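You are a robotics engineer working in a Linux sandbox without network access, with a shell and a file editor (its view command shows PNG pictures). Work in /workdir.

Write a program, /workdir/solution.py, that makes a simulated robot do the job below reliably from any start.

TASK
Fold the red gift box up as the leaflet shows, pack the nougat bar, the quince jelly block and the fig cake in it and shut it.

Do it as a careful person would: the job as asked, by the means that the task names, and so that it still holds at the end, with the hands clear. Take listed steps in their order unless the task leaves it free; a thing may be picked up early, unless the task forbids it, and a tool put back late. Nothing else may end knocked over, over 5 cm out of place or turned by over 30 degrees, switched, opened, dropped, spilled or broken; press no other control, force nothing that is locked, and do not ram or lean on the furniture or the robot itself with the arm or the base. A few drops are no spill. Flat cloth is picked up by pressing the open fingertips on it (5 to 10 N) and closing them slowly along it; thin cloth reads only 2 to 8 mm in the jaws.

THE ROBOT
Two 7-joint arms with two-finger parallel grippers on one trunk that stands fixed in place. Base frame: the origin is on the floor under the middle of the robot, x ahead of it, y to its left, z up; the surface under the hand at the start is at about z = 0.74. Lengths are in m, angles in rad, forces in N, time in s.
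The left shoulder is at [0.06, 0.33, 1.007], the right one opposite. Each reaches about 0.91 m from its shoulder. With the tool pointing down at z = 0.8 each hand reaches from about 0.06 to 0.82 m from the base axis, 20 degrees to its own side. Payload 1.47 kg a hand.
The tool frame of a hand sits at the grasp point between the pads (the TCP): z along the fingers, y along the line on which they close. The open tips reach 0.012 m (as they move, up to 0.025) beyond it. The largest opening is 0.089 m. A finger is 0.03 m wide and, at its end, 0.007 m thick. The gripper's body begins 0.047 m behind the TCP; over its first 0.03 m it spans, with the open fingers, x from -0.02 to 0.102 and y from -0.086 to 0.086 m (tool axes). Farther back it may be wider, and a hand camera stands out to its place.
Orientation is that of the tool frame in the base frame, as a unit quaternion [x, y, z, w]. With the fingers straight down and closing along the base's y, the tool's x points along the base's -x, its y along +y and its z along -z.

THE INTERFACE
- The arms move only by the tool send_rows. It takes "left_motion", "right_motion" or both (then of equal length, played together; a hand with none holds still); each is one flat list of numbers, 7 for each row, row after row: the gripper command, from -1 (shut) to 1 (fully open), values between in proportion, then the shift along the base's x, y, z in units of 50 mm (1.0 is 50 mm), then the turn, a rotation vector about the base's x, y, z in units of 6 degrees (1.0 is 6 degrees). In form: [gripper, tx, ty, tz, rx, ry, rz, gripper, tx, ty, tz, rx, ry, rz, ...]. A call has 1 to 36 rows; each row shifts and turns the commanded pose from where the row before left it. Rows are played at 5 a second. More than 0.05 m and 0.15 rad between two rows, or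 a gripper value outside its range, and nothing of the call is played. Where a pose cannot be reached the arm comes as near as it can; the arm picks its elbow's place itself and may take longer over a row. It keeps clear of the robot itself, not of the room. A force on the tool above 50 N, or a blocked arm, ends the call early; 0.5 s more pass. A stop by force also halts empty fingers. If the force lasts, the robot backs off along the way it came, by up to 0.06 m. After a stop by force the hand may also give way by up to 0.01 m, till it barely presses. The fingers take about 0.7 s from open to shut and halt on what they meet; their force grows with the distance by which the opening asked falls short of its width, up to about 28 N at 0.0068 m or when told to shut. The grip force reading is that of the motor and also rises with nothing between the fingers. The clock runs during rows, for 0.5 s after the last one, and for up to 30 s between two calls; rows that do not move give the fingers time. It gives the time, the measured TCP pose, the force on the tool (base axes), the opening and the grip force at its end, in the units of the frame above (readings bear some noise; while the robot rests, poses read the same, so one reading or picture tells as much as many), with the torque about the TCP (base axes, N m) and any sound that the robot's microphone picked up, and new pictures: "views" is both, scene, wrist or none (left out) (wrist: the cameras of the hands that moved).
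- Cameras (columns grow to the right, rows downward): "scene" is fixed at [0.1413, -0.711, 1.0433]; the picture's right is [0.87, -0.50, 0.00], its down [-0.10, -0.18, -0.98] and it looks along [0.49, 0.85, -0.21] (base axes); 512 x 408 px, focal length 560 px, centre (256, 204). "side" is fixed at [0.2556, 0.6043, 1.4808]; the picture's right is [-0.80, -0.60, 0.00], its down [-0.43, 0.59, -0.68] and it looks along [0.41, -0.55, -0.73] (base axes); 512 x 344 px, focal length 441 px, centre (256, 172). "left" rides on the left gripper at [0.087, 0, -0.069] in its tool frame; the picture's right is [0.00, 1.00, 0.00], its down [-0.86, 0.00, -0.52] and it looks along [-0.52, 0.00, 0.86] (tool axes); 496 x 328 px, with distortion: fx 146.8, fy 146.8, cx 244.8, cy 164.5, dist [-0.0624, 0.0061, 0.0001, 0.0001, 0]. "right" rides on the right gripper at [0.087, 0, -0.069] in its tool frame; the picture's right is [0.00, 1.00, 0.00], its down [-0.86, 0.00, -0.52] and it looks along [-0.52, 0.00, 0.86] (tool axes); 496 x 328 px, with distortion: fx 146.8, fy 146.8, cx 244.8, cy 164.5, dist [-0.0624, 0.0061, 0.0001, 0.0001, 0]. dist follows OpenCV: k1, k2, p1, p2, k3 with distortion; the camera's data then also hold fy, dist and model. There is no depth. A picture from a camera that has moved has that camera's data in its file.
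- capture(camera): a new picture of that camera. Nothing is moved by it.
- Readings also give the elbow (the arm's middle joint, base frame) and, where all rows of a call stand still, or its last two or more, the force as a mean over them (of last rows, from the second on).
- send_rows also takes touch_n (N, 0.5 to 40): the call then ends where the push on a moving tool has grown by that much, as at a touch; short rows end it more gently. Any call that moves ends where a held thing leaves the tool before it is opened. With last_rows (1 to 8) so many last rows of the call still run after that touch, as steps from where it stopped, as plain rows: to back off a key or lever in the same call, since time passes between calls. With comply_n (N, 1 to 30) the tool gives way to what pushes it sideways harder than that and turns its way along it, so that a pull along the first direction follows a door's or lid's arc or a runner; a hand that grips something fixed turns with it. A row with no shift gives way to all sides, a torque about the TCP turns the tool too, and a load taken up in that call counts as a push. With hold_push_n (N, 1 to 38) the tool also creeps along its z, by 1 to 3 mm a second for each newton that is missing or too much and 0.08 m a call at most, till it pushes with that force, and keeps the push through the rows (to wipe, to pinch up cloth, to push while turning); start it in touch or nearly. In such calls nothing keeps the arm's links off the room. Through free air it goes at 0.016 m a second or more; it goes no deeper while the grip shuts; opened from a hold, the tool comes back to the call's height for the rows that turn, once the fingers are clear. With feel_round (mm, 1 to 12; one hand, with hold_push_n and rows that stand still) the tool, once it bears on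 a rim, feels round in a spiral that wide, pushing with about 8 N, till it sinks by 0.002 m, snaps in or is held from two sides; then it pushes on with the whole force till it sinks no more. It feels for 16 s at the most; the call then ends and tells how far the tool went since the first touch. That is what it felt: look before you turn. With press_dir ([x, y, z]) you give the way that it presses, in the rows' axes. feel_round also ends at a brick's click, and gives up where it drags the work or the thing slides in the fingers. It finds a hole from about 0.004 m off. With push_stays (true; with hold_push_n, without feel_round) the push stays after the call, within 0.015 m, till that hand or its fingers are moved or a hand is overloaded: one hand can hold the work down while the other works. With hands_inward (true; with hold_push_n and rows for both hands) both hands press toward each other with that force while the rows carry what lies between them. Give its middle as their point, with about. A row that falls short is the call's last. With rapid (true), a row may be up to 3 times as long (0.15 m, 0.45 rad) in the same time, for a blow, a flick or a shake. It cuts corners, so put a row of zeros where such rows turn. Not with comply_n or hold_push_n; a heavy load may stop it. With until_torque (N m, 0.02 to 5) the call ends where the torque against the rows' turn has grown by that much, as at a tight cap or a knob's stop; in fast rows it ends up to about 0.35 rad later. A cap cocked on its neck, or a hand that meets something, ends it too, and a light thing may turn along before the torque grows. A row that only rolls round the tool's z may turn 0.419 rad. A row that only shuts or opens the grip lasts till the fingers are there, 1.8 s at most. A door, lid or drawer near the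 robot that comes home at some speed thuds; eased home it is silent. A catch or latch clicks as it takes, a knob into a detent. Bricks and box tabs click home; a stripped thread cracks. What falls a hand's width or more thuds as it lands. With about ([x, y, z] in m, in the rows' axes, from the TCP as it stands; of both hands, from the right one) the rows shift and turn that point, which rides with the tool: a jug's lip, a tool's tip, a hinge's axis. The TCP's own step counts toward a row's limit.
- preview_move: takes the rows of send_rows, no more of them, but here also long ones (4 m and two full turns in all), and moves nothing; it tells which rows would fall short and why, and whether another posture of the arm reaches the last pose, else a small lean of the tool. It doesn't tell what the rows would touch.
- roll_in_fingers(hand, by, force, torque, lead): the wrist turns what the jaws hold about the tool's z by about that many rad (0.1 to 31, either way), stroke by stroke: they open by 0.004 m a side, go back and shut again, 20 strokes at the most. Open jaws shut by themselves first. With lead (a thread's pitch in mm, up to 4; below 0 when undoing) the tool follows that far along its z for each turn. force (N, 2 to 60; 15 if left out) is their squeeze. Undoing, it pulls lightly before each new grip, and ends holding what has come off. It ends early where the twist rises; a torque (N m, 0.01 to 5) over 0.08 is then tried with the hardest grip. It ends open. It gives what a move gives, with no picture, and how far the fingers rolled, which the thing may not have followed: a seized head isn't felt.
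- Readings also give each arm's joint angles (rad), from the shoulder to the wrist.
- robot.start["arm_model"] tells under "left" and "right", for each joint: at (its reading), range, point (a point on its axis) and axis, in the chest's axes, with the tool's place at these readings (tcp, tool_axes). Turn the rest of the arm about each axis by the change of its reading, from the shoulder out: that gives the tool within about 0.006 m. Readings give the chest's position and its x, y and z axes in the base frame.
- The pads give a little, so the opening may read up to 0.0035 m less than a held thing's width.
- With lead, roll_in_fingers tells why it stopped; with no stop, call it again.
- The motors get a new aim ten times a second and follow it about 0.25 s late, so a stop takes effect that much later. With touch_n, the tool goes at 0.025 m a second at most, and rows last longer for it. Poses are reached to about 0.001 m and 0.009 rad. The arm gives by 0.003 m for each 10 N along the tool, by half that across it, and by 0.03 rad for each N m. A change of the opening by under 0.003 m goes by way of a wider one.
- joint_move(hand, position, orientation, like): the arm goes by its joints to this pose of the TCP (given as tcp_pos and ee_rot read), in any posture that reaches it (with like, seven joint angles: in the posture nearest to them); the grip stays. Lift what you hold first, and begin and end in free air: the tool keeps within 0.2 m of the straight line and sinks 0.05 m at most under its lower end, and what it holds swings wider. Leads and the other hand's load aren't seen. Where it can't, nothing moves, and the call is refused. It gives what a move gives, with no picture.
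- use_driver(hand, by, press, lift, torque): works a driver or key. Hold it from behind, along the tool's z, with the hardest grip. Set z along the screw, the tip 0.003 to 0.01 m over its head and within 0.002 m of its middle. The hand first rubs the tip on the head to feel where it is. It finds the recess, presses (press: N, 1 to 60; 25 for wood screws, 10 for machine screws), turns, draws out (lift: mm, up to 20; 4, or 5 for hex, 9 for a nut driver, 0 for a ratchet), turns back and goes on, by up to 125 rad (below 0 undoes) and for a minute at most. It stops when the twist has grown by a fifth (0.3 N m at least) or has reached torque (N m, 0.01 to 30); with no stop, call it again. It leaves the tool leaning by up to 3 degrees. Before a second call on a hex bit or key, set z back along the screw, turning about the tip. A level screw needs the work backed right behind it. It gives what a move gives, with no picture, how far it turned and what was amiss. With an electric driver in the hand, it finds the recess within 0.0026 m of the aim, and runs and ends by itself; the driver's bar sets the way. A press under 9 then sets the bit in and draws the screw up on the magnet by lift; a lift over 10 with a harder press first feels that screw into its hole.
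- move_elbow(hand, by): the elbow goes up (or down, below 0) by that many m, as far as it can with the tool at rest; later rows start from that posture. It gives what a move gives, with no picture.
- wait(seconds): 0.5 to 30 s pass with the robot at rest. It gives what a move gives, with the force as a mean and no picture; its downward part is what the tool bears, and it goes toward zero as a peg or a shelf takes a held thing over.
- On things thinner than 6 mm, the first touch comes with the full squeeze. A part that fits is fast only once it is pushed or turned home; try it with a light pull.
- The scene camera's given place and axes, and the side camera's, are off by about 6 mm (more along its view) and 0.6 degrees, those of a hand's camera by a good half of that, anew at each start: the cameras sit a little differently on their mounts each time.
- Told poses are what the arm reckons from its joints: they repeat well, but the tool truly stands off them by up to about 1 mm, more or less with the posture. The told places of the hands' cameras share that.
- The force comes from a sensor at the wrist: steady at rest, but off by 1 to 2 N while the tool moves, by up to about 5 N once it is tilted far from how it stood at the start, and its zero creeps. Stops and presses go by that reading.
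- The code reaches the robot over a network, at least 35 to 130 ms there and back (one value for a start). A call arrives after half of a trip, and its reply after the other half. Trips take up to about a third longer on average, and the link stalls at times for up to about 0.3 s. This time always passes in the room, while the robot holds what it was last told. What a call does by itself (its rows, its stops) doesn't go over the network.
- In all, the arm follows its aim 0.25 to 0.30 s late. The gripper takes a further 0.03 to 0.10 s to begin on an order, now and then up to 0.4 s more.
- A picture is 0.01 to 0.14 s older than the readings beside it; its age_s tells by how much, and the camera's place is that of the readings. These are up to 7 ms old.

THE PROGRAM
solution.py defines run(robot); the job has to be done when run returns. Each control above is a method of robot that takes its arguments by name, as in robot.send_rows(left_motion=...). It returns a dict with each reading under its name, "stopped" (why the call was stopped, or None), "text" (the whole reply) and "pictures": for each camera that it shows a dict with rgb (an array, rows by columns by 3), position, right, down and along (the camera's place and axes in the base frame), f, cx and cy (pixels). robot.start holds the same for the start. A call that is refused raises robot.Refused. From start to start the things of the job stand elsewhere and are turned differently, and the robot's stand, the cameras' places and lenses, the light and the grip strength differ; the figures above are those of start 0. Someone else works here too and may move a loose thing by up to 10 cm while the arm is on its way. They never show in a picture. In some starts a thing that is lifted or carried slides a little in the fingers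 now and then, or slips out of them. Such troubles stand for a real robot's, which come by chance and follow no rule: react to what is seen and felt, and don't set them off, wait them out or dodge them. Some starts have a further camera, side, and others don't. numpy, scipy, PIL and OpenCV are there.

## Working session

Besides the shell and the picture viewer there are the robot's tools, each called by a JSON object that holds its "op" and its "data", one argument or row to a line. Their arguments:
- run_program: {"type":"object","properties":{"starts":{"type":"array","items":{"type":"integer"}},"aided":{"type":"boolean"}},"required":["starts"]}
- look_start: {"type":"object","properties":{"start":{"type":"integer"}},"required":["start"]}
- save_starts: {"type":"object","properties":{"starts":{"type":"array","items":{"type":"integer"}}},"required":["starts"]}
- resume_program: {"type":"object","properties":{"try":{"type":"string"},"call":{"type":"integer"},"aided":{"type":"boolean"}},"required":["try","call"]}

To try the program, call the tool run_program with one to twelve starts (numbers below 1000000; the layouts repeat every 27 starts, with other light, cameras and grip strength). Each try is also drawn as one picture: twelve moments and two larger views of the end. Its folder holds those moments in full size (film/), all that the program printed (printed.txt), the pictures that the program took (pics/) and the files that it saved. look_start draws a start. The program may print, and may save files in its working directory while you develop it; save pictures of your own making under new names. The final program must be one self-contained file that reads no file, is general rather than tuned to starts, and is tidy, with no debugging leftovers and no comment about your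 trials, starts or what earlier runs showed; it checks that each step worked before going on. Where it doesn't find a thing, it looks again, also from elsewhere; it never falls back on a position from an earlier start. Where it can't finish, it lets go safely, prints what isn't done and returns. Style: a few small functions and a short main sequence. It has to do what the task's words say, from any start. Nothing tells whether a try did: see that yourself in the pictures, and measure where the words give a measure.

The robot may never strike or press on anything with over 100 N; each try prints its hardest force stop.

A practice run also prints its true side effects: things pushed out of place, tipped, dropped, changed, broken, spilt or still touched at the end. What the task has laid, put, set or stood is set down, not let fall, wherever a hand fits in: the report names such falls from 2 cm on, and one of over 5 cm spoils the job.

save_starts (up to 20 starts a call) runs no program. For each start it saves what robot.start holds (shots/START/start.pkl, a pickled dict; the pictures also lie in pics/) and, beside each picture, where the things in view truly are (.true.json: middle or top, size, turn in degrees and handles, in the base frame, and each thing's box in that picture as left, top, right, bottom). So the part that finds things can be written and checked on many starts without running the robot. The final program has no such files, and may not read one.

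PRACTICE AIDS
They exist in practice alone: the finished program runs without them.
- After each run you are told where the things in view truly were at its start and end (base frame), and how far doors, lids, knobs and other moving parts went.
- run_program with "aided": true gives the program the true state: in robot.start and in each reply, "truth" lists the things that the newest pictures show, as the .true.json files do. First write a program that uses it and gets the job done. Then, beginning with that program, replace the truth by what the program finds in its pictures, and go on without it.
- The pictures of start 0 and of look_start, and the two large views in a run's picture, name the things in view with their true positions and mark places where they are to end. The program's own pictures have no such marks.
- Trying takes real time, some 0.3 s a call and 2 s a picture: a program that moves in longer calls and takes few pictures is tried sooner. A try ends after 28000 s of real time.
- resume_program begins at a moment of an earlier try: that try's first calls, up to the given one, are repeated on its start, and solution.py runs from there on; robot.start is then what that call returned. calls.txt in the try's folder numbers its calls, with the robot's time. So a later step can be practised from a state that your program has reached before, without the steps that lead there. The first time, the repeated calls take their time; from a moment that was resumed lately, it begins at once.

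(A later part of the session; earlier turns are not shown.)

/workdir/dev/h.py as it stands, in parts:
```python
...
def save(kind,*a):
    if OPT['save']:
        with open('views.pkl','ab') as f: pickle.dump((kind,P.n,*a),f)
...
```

View /workdir/runs/074_start173/film.png

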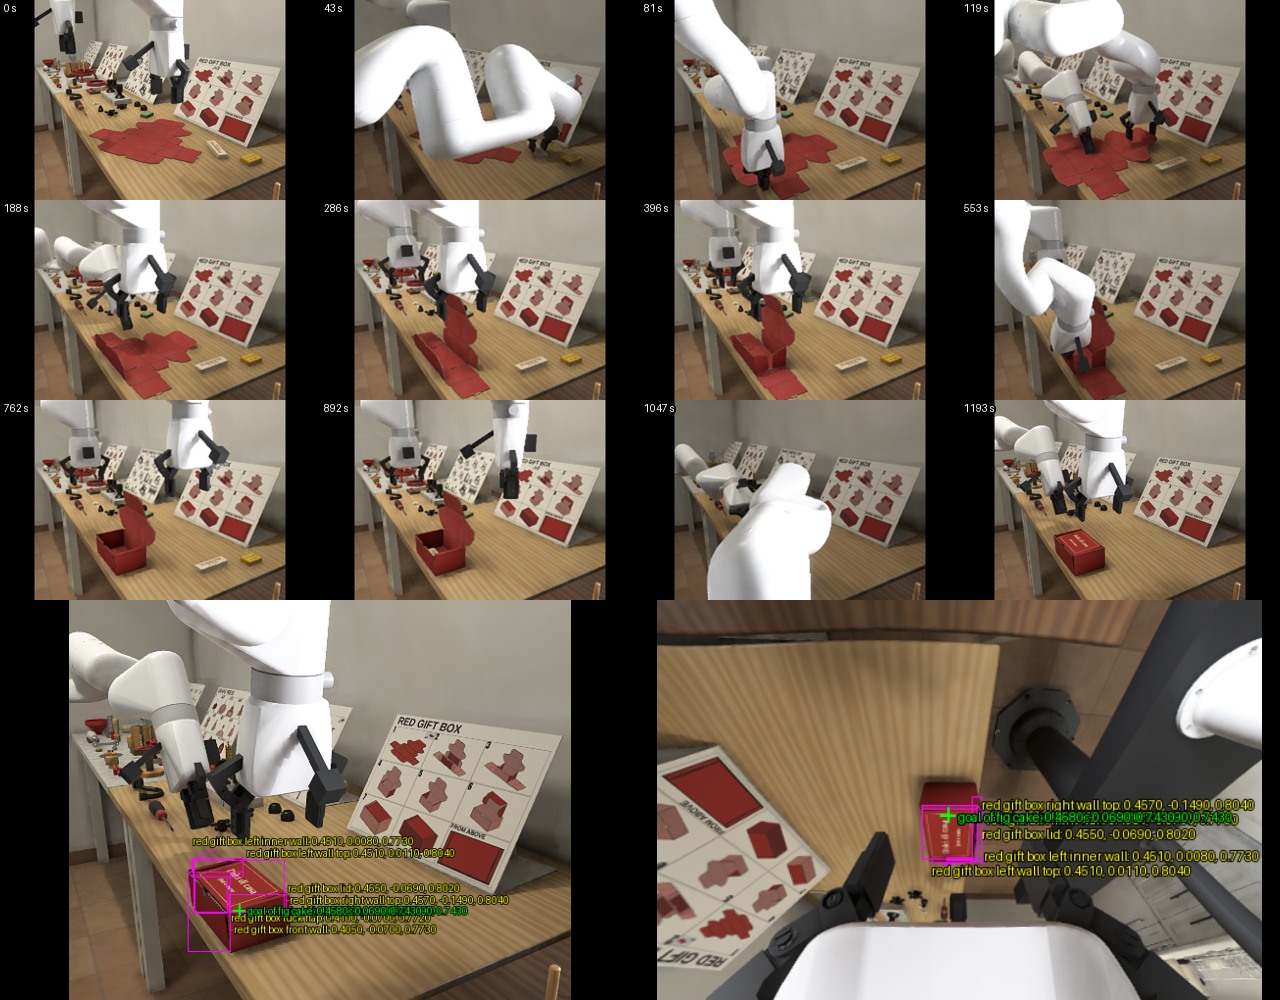

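View /workdir/runs/074_start175/film.png

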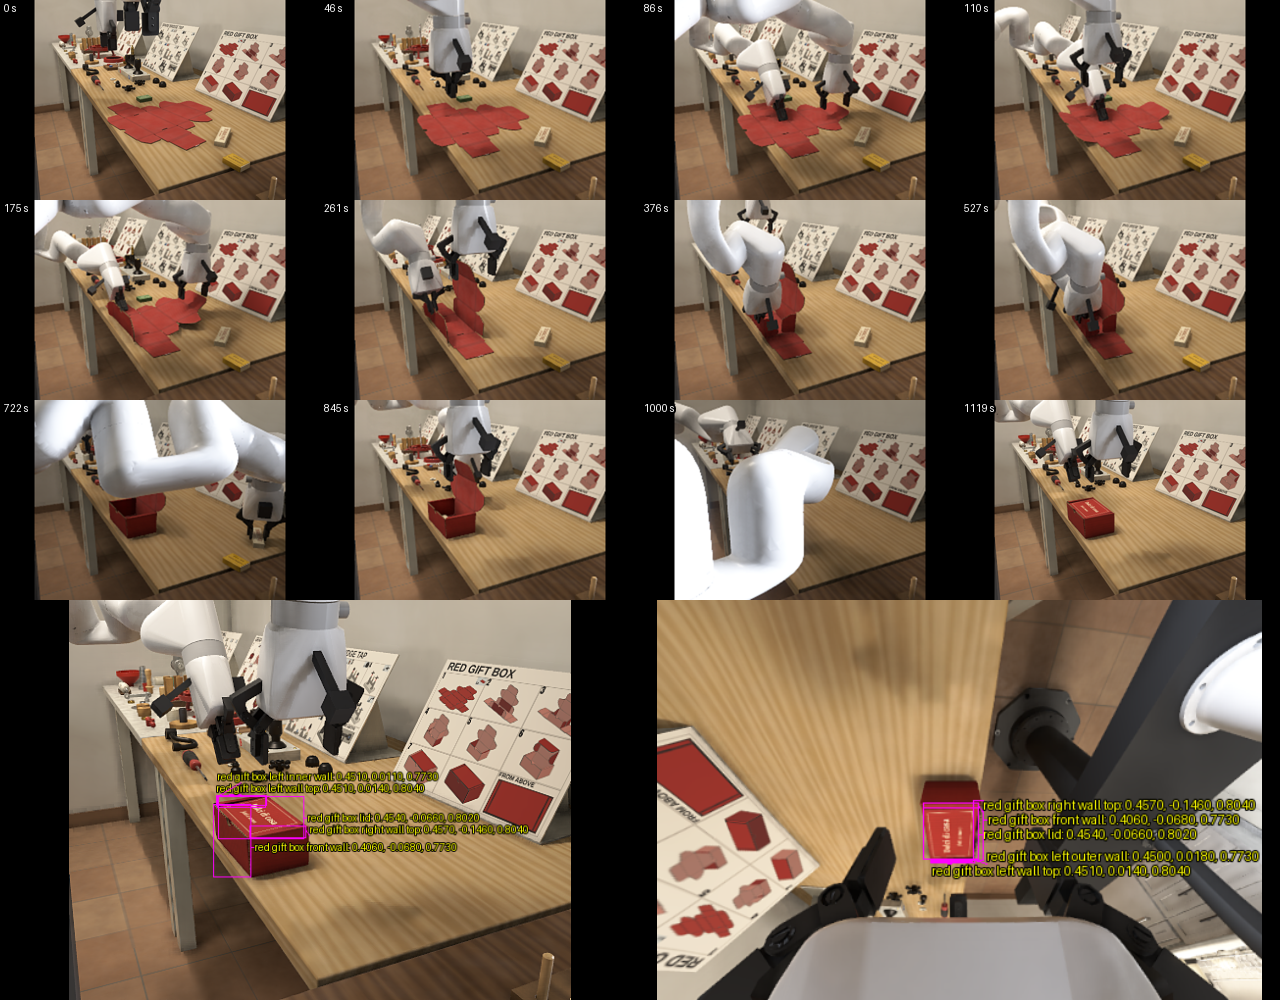

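View /workdir/runs/074_start177/film.png

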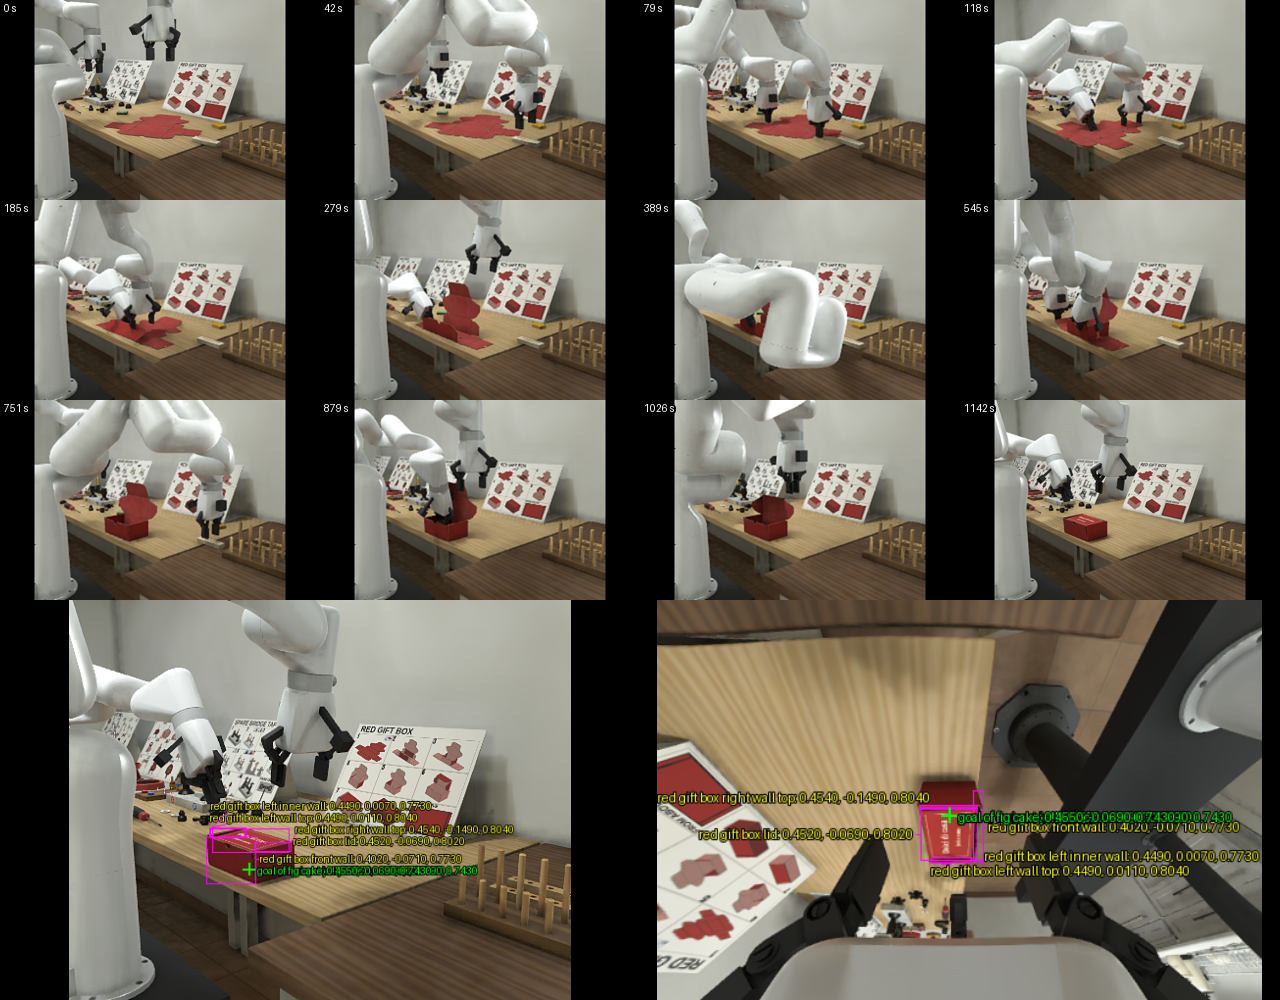

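View /workdir/runs/074_start223/film.png

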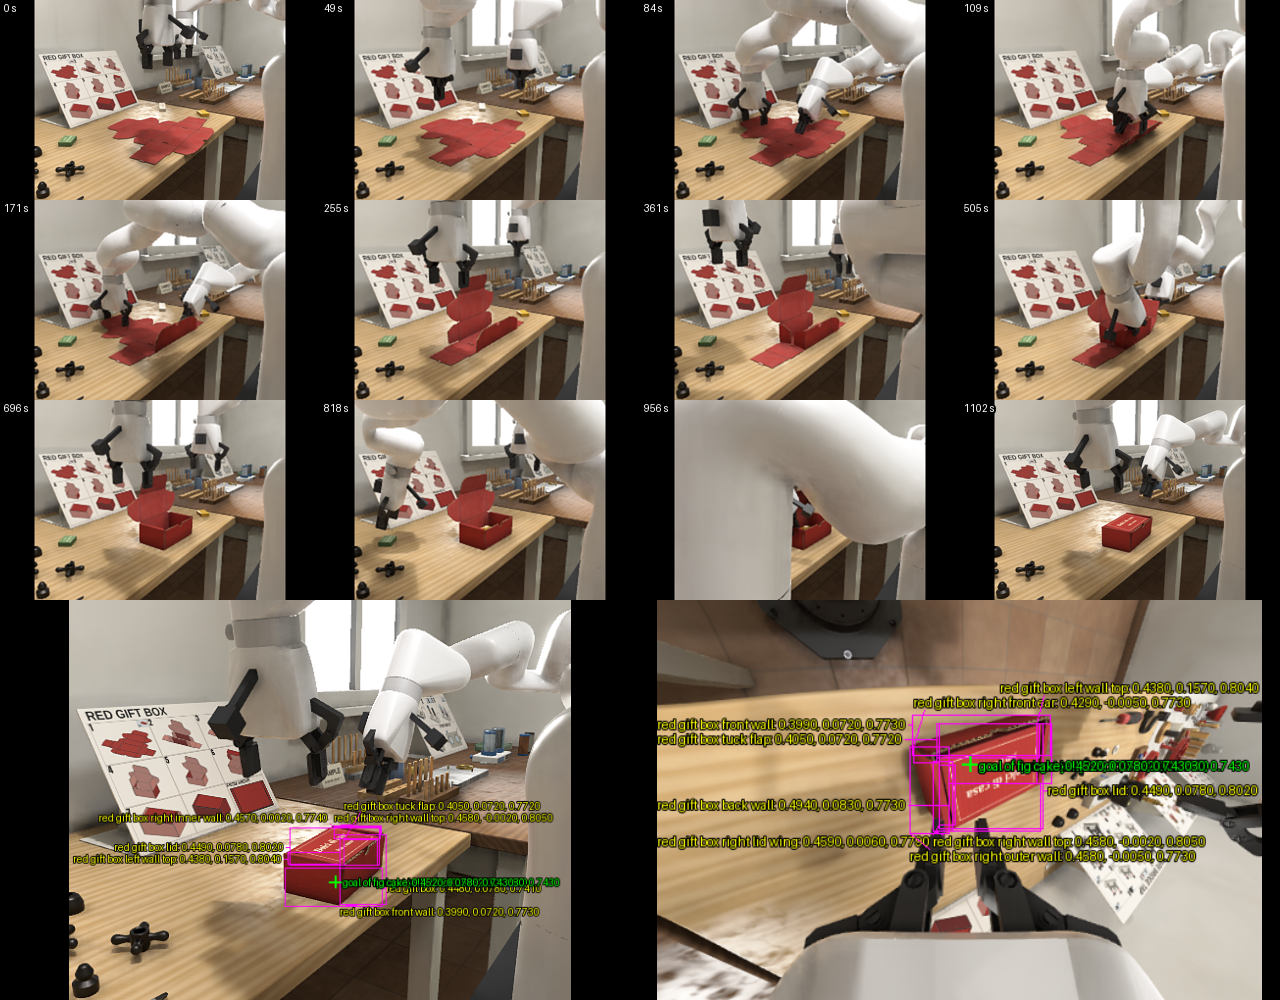

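```bash
cd /workdir; cmp solution.py dev/bak/sol074.py && echo same; grep -n "open(\|pickle\|truth\|LOG\|PEEK\|#" solution.py | head -20; sed -n '/^def pack(/,/^def /p;/^def take(/,/^def /p' solution.py; for s in 173 175; do echo == $s; grep -n -i "stop\|left the\|slip\|thud" runs/074_start$s/calls.txt | head; done
```

```text
same
14:# Moving the hands
16:TABLE = 740.0  # height of the table's top
17:CARD = 3.0  # thickness of the card
18:TIP = 24.5  # from the TCP to the ends of the shut fingers
19:OPEN = 88.9  # widest opening
263:# Seeing the box
563:# Seeing the sweets and the table
688:        # The lid points away from the robot, and the end of the tuck flap is just within one hand's reach.
753:# Single folds
755:PAD = 15.0  # half a finger's width
756:FINGER = 5.0  # thickness of a fingertip
757:HALF_X, HALF_Y = 83.25, 46.5  # from the box's middle to the creases of its base
758:WALL = 62.5  # height of the long walls
909:# Depth of the outer finger on the panel, its distance from it, and the opening.
1014:# Way of the inner fingertip, as x and z, over the side wall and down inside it.
1082:# Angles of lid and tuck flap, and how far down the flap the finger bears.
1135:# Carrying and sliding
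1137:# Corners of the wide parts of a hand, in its tool frame, and the height at which sweets are carried.
1346:# The job
def pack(rig, box, table, name):
    """The bar lies along the front; the two small sweets lie behind it, left and right of the middle."""
    place = table.seek(rig, name)
    if packed(box, place):
        return True
    hand, bar = rig.nearest(place - box.place), SWEETS[name][0] > 60
    holds = [(1, pitch, 8) for pitch in (-12, 0, 12, 20)] if bar else [(0, 16, 13)]
    grasps = [Grasp(hand, box, table, name, *how) for how in holds]
    strain, grasp = best(grasps, place)
    handy = handy_place(grasps, box.of(hand), table, name) if strain > 38 else place
    small = [box.of(hand).local([*other[:2], 0])[0] for key, other in table.sweets.items()
             if SWEETS[key][0] < 60 and packed(box, other)]
    x = -34 * np.sign(small[0]) if small else 30
    if best(grasps, handy)[0] < strain - 5:
        shift(hand, box, table, name, handy)
    elif not grasp.take():
        grasp.let_go()
    elif bar:
        grasp.lay_in((grasp.pitch, -5), 270, [(0, -40, 95), (0, -20, 78), (0, -16, 54), (0, -16, 42), (0, -16, 30)], 5)
    else:
        way = [(x, -10, 100), (x * 0.8, -5, 60), (x * 0.9, 23, 38), (x, 23, 33), (x, 24.5, 29) if small else (x, 23, 13)]
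        grasp.lay_in((-12 * np.sign(x), -16), 0, way, 6)
    stand_by(hand, box)
    box.measure(*rig.hands)
    return name not in table.lost and packed(box, table.sweets[name])


def stand_by(hand, box):
== 173
== 175
```

```bash
cd /workdir; python3 - <<'E'
import glob,os,re
from PIL import Image,ImageDraw
rows=[]
for s,(a,b) in {173:(735,905),175:(680,850)}.items():
    d=f'runs/074_start{s}'; T={}
    for l in open(d+'/calls.txt'):
        m=re.match(r'\s*(\d+)\s+([\d.]+) s',l)
        if m: T[int(m[1])]=float(m[2])
    fs=[f for f in sorted(glob.glob(d+'/pics/*_right.png')) if a<T.get(int(os.path.basename(f)[:3]),0)<b][:12]
    rows.append([(f,s,T[int(os.path.basename(f)[:3])]) for f in fs])
W,H=372,246
im=Image.new('RGB',(W*4,H*6))
for r,fs in enumerate(rows):
    for i,(f,s,t) in enumerate(fs):
        p=Image.open(f).convert('RGB').resize((W,H)); ImageDraw.Draw(p).text((3,3),f'{s} {t:.0f}s',fill='yellow'); im.paste(p,(i%4*W,(r*3+i//4)*H))
im.save('dev/second_pass.png')
E
```

```text
(no output)
```

View /workdir/dev/second_pass.png

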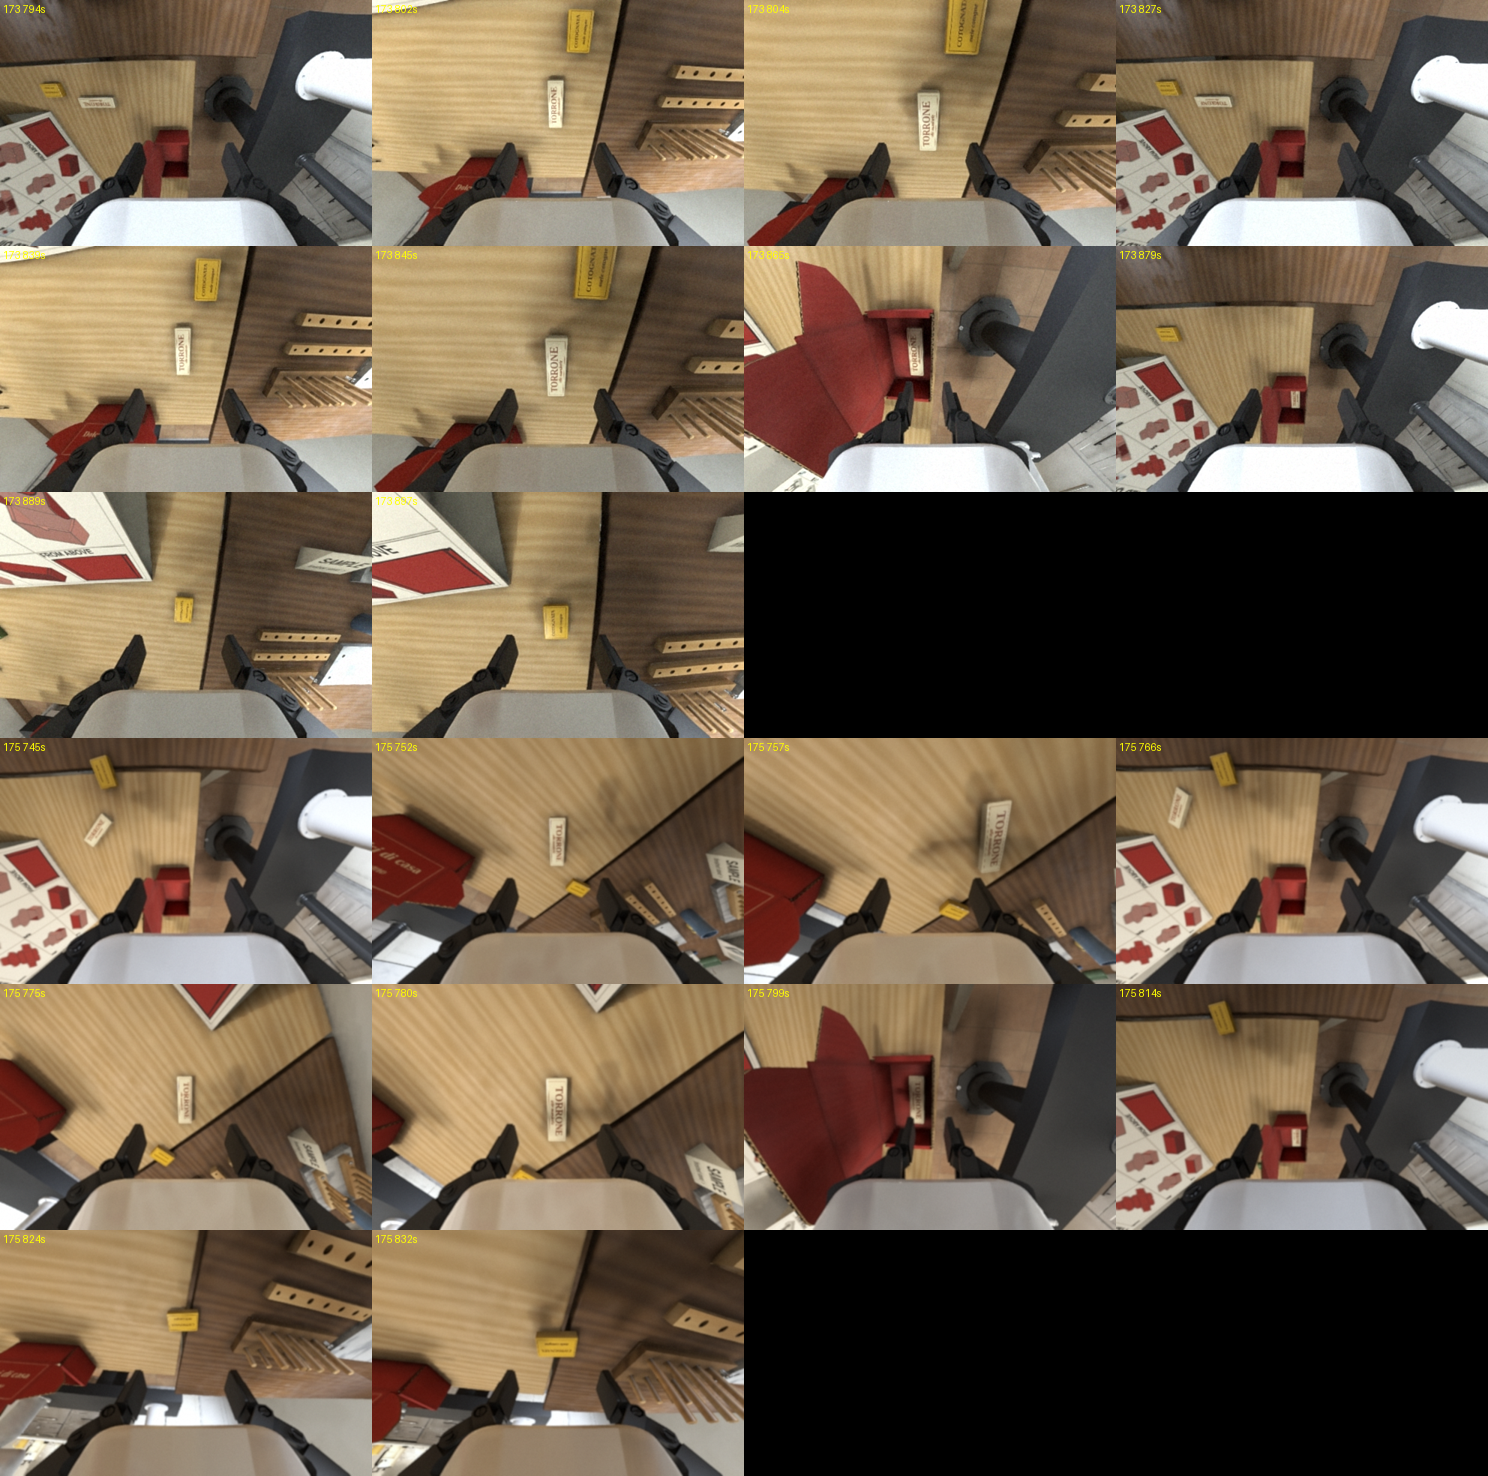

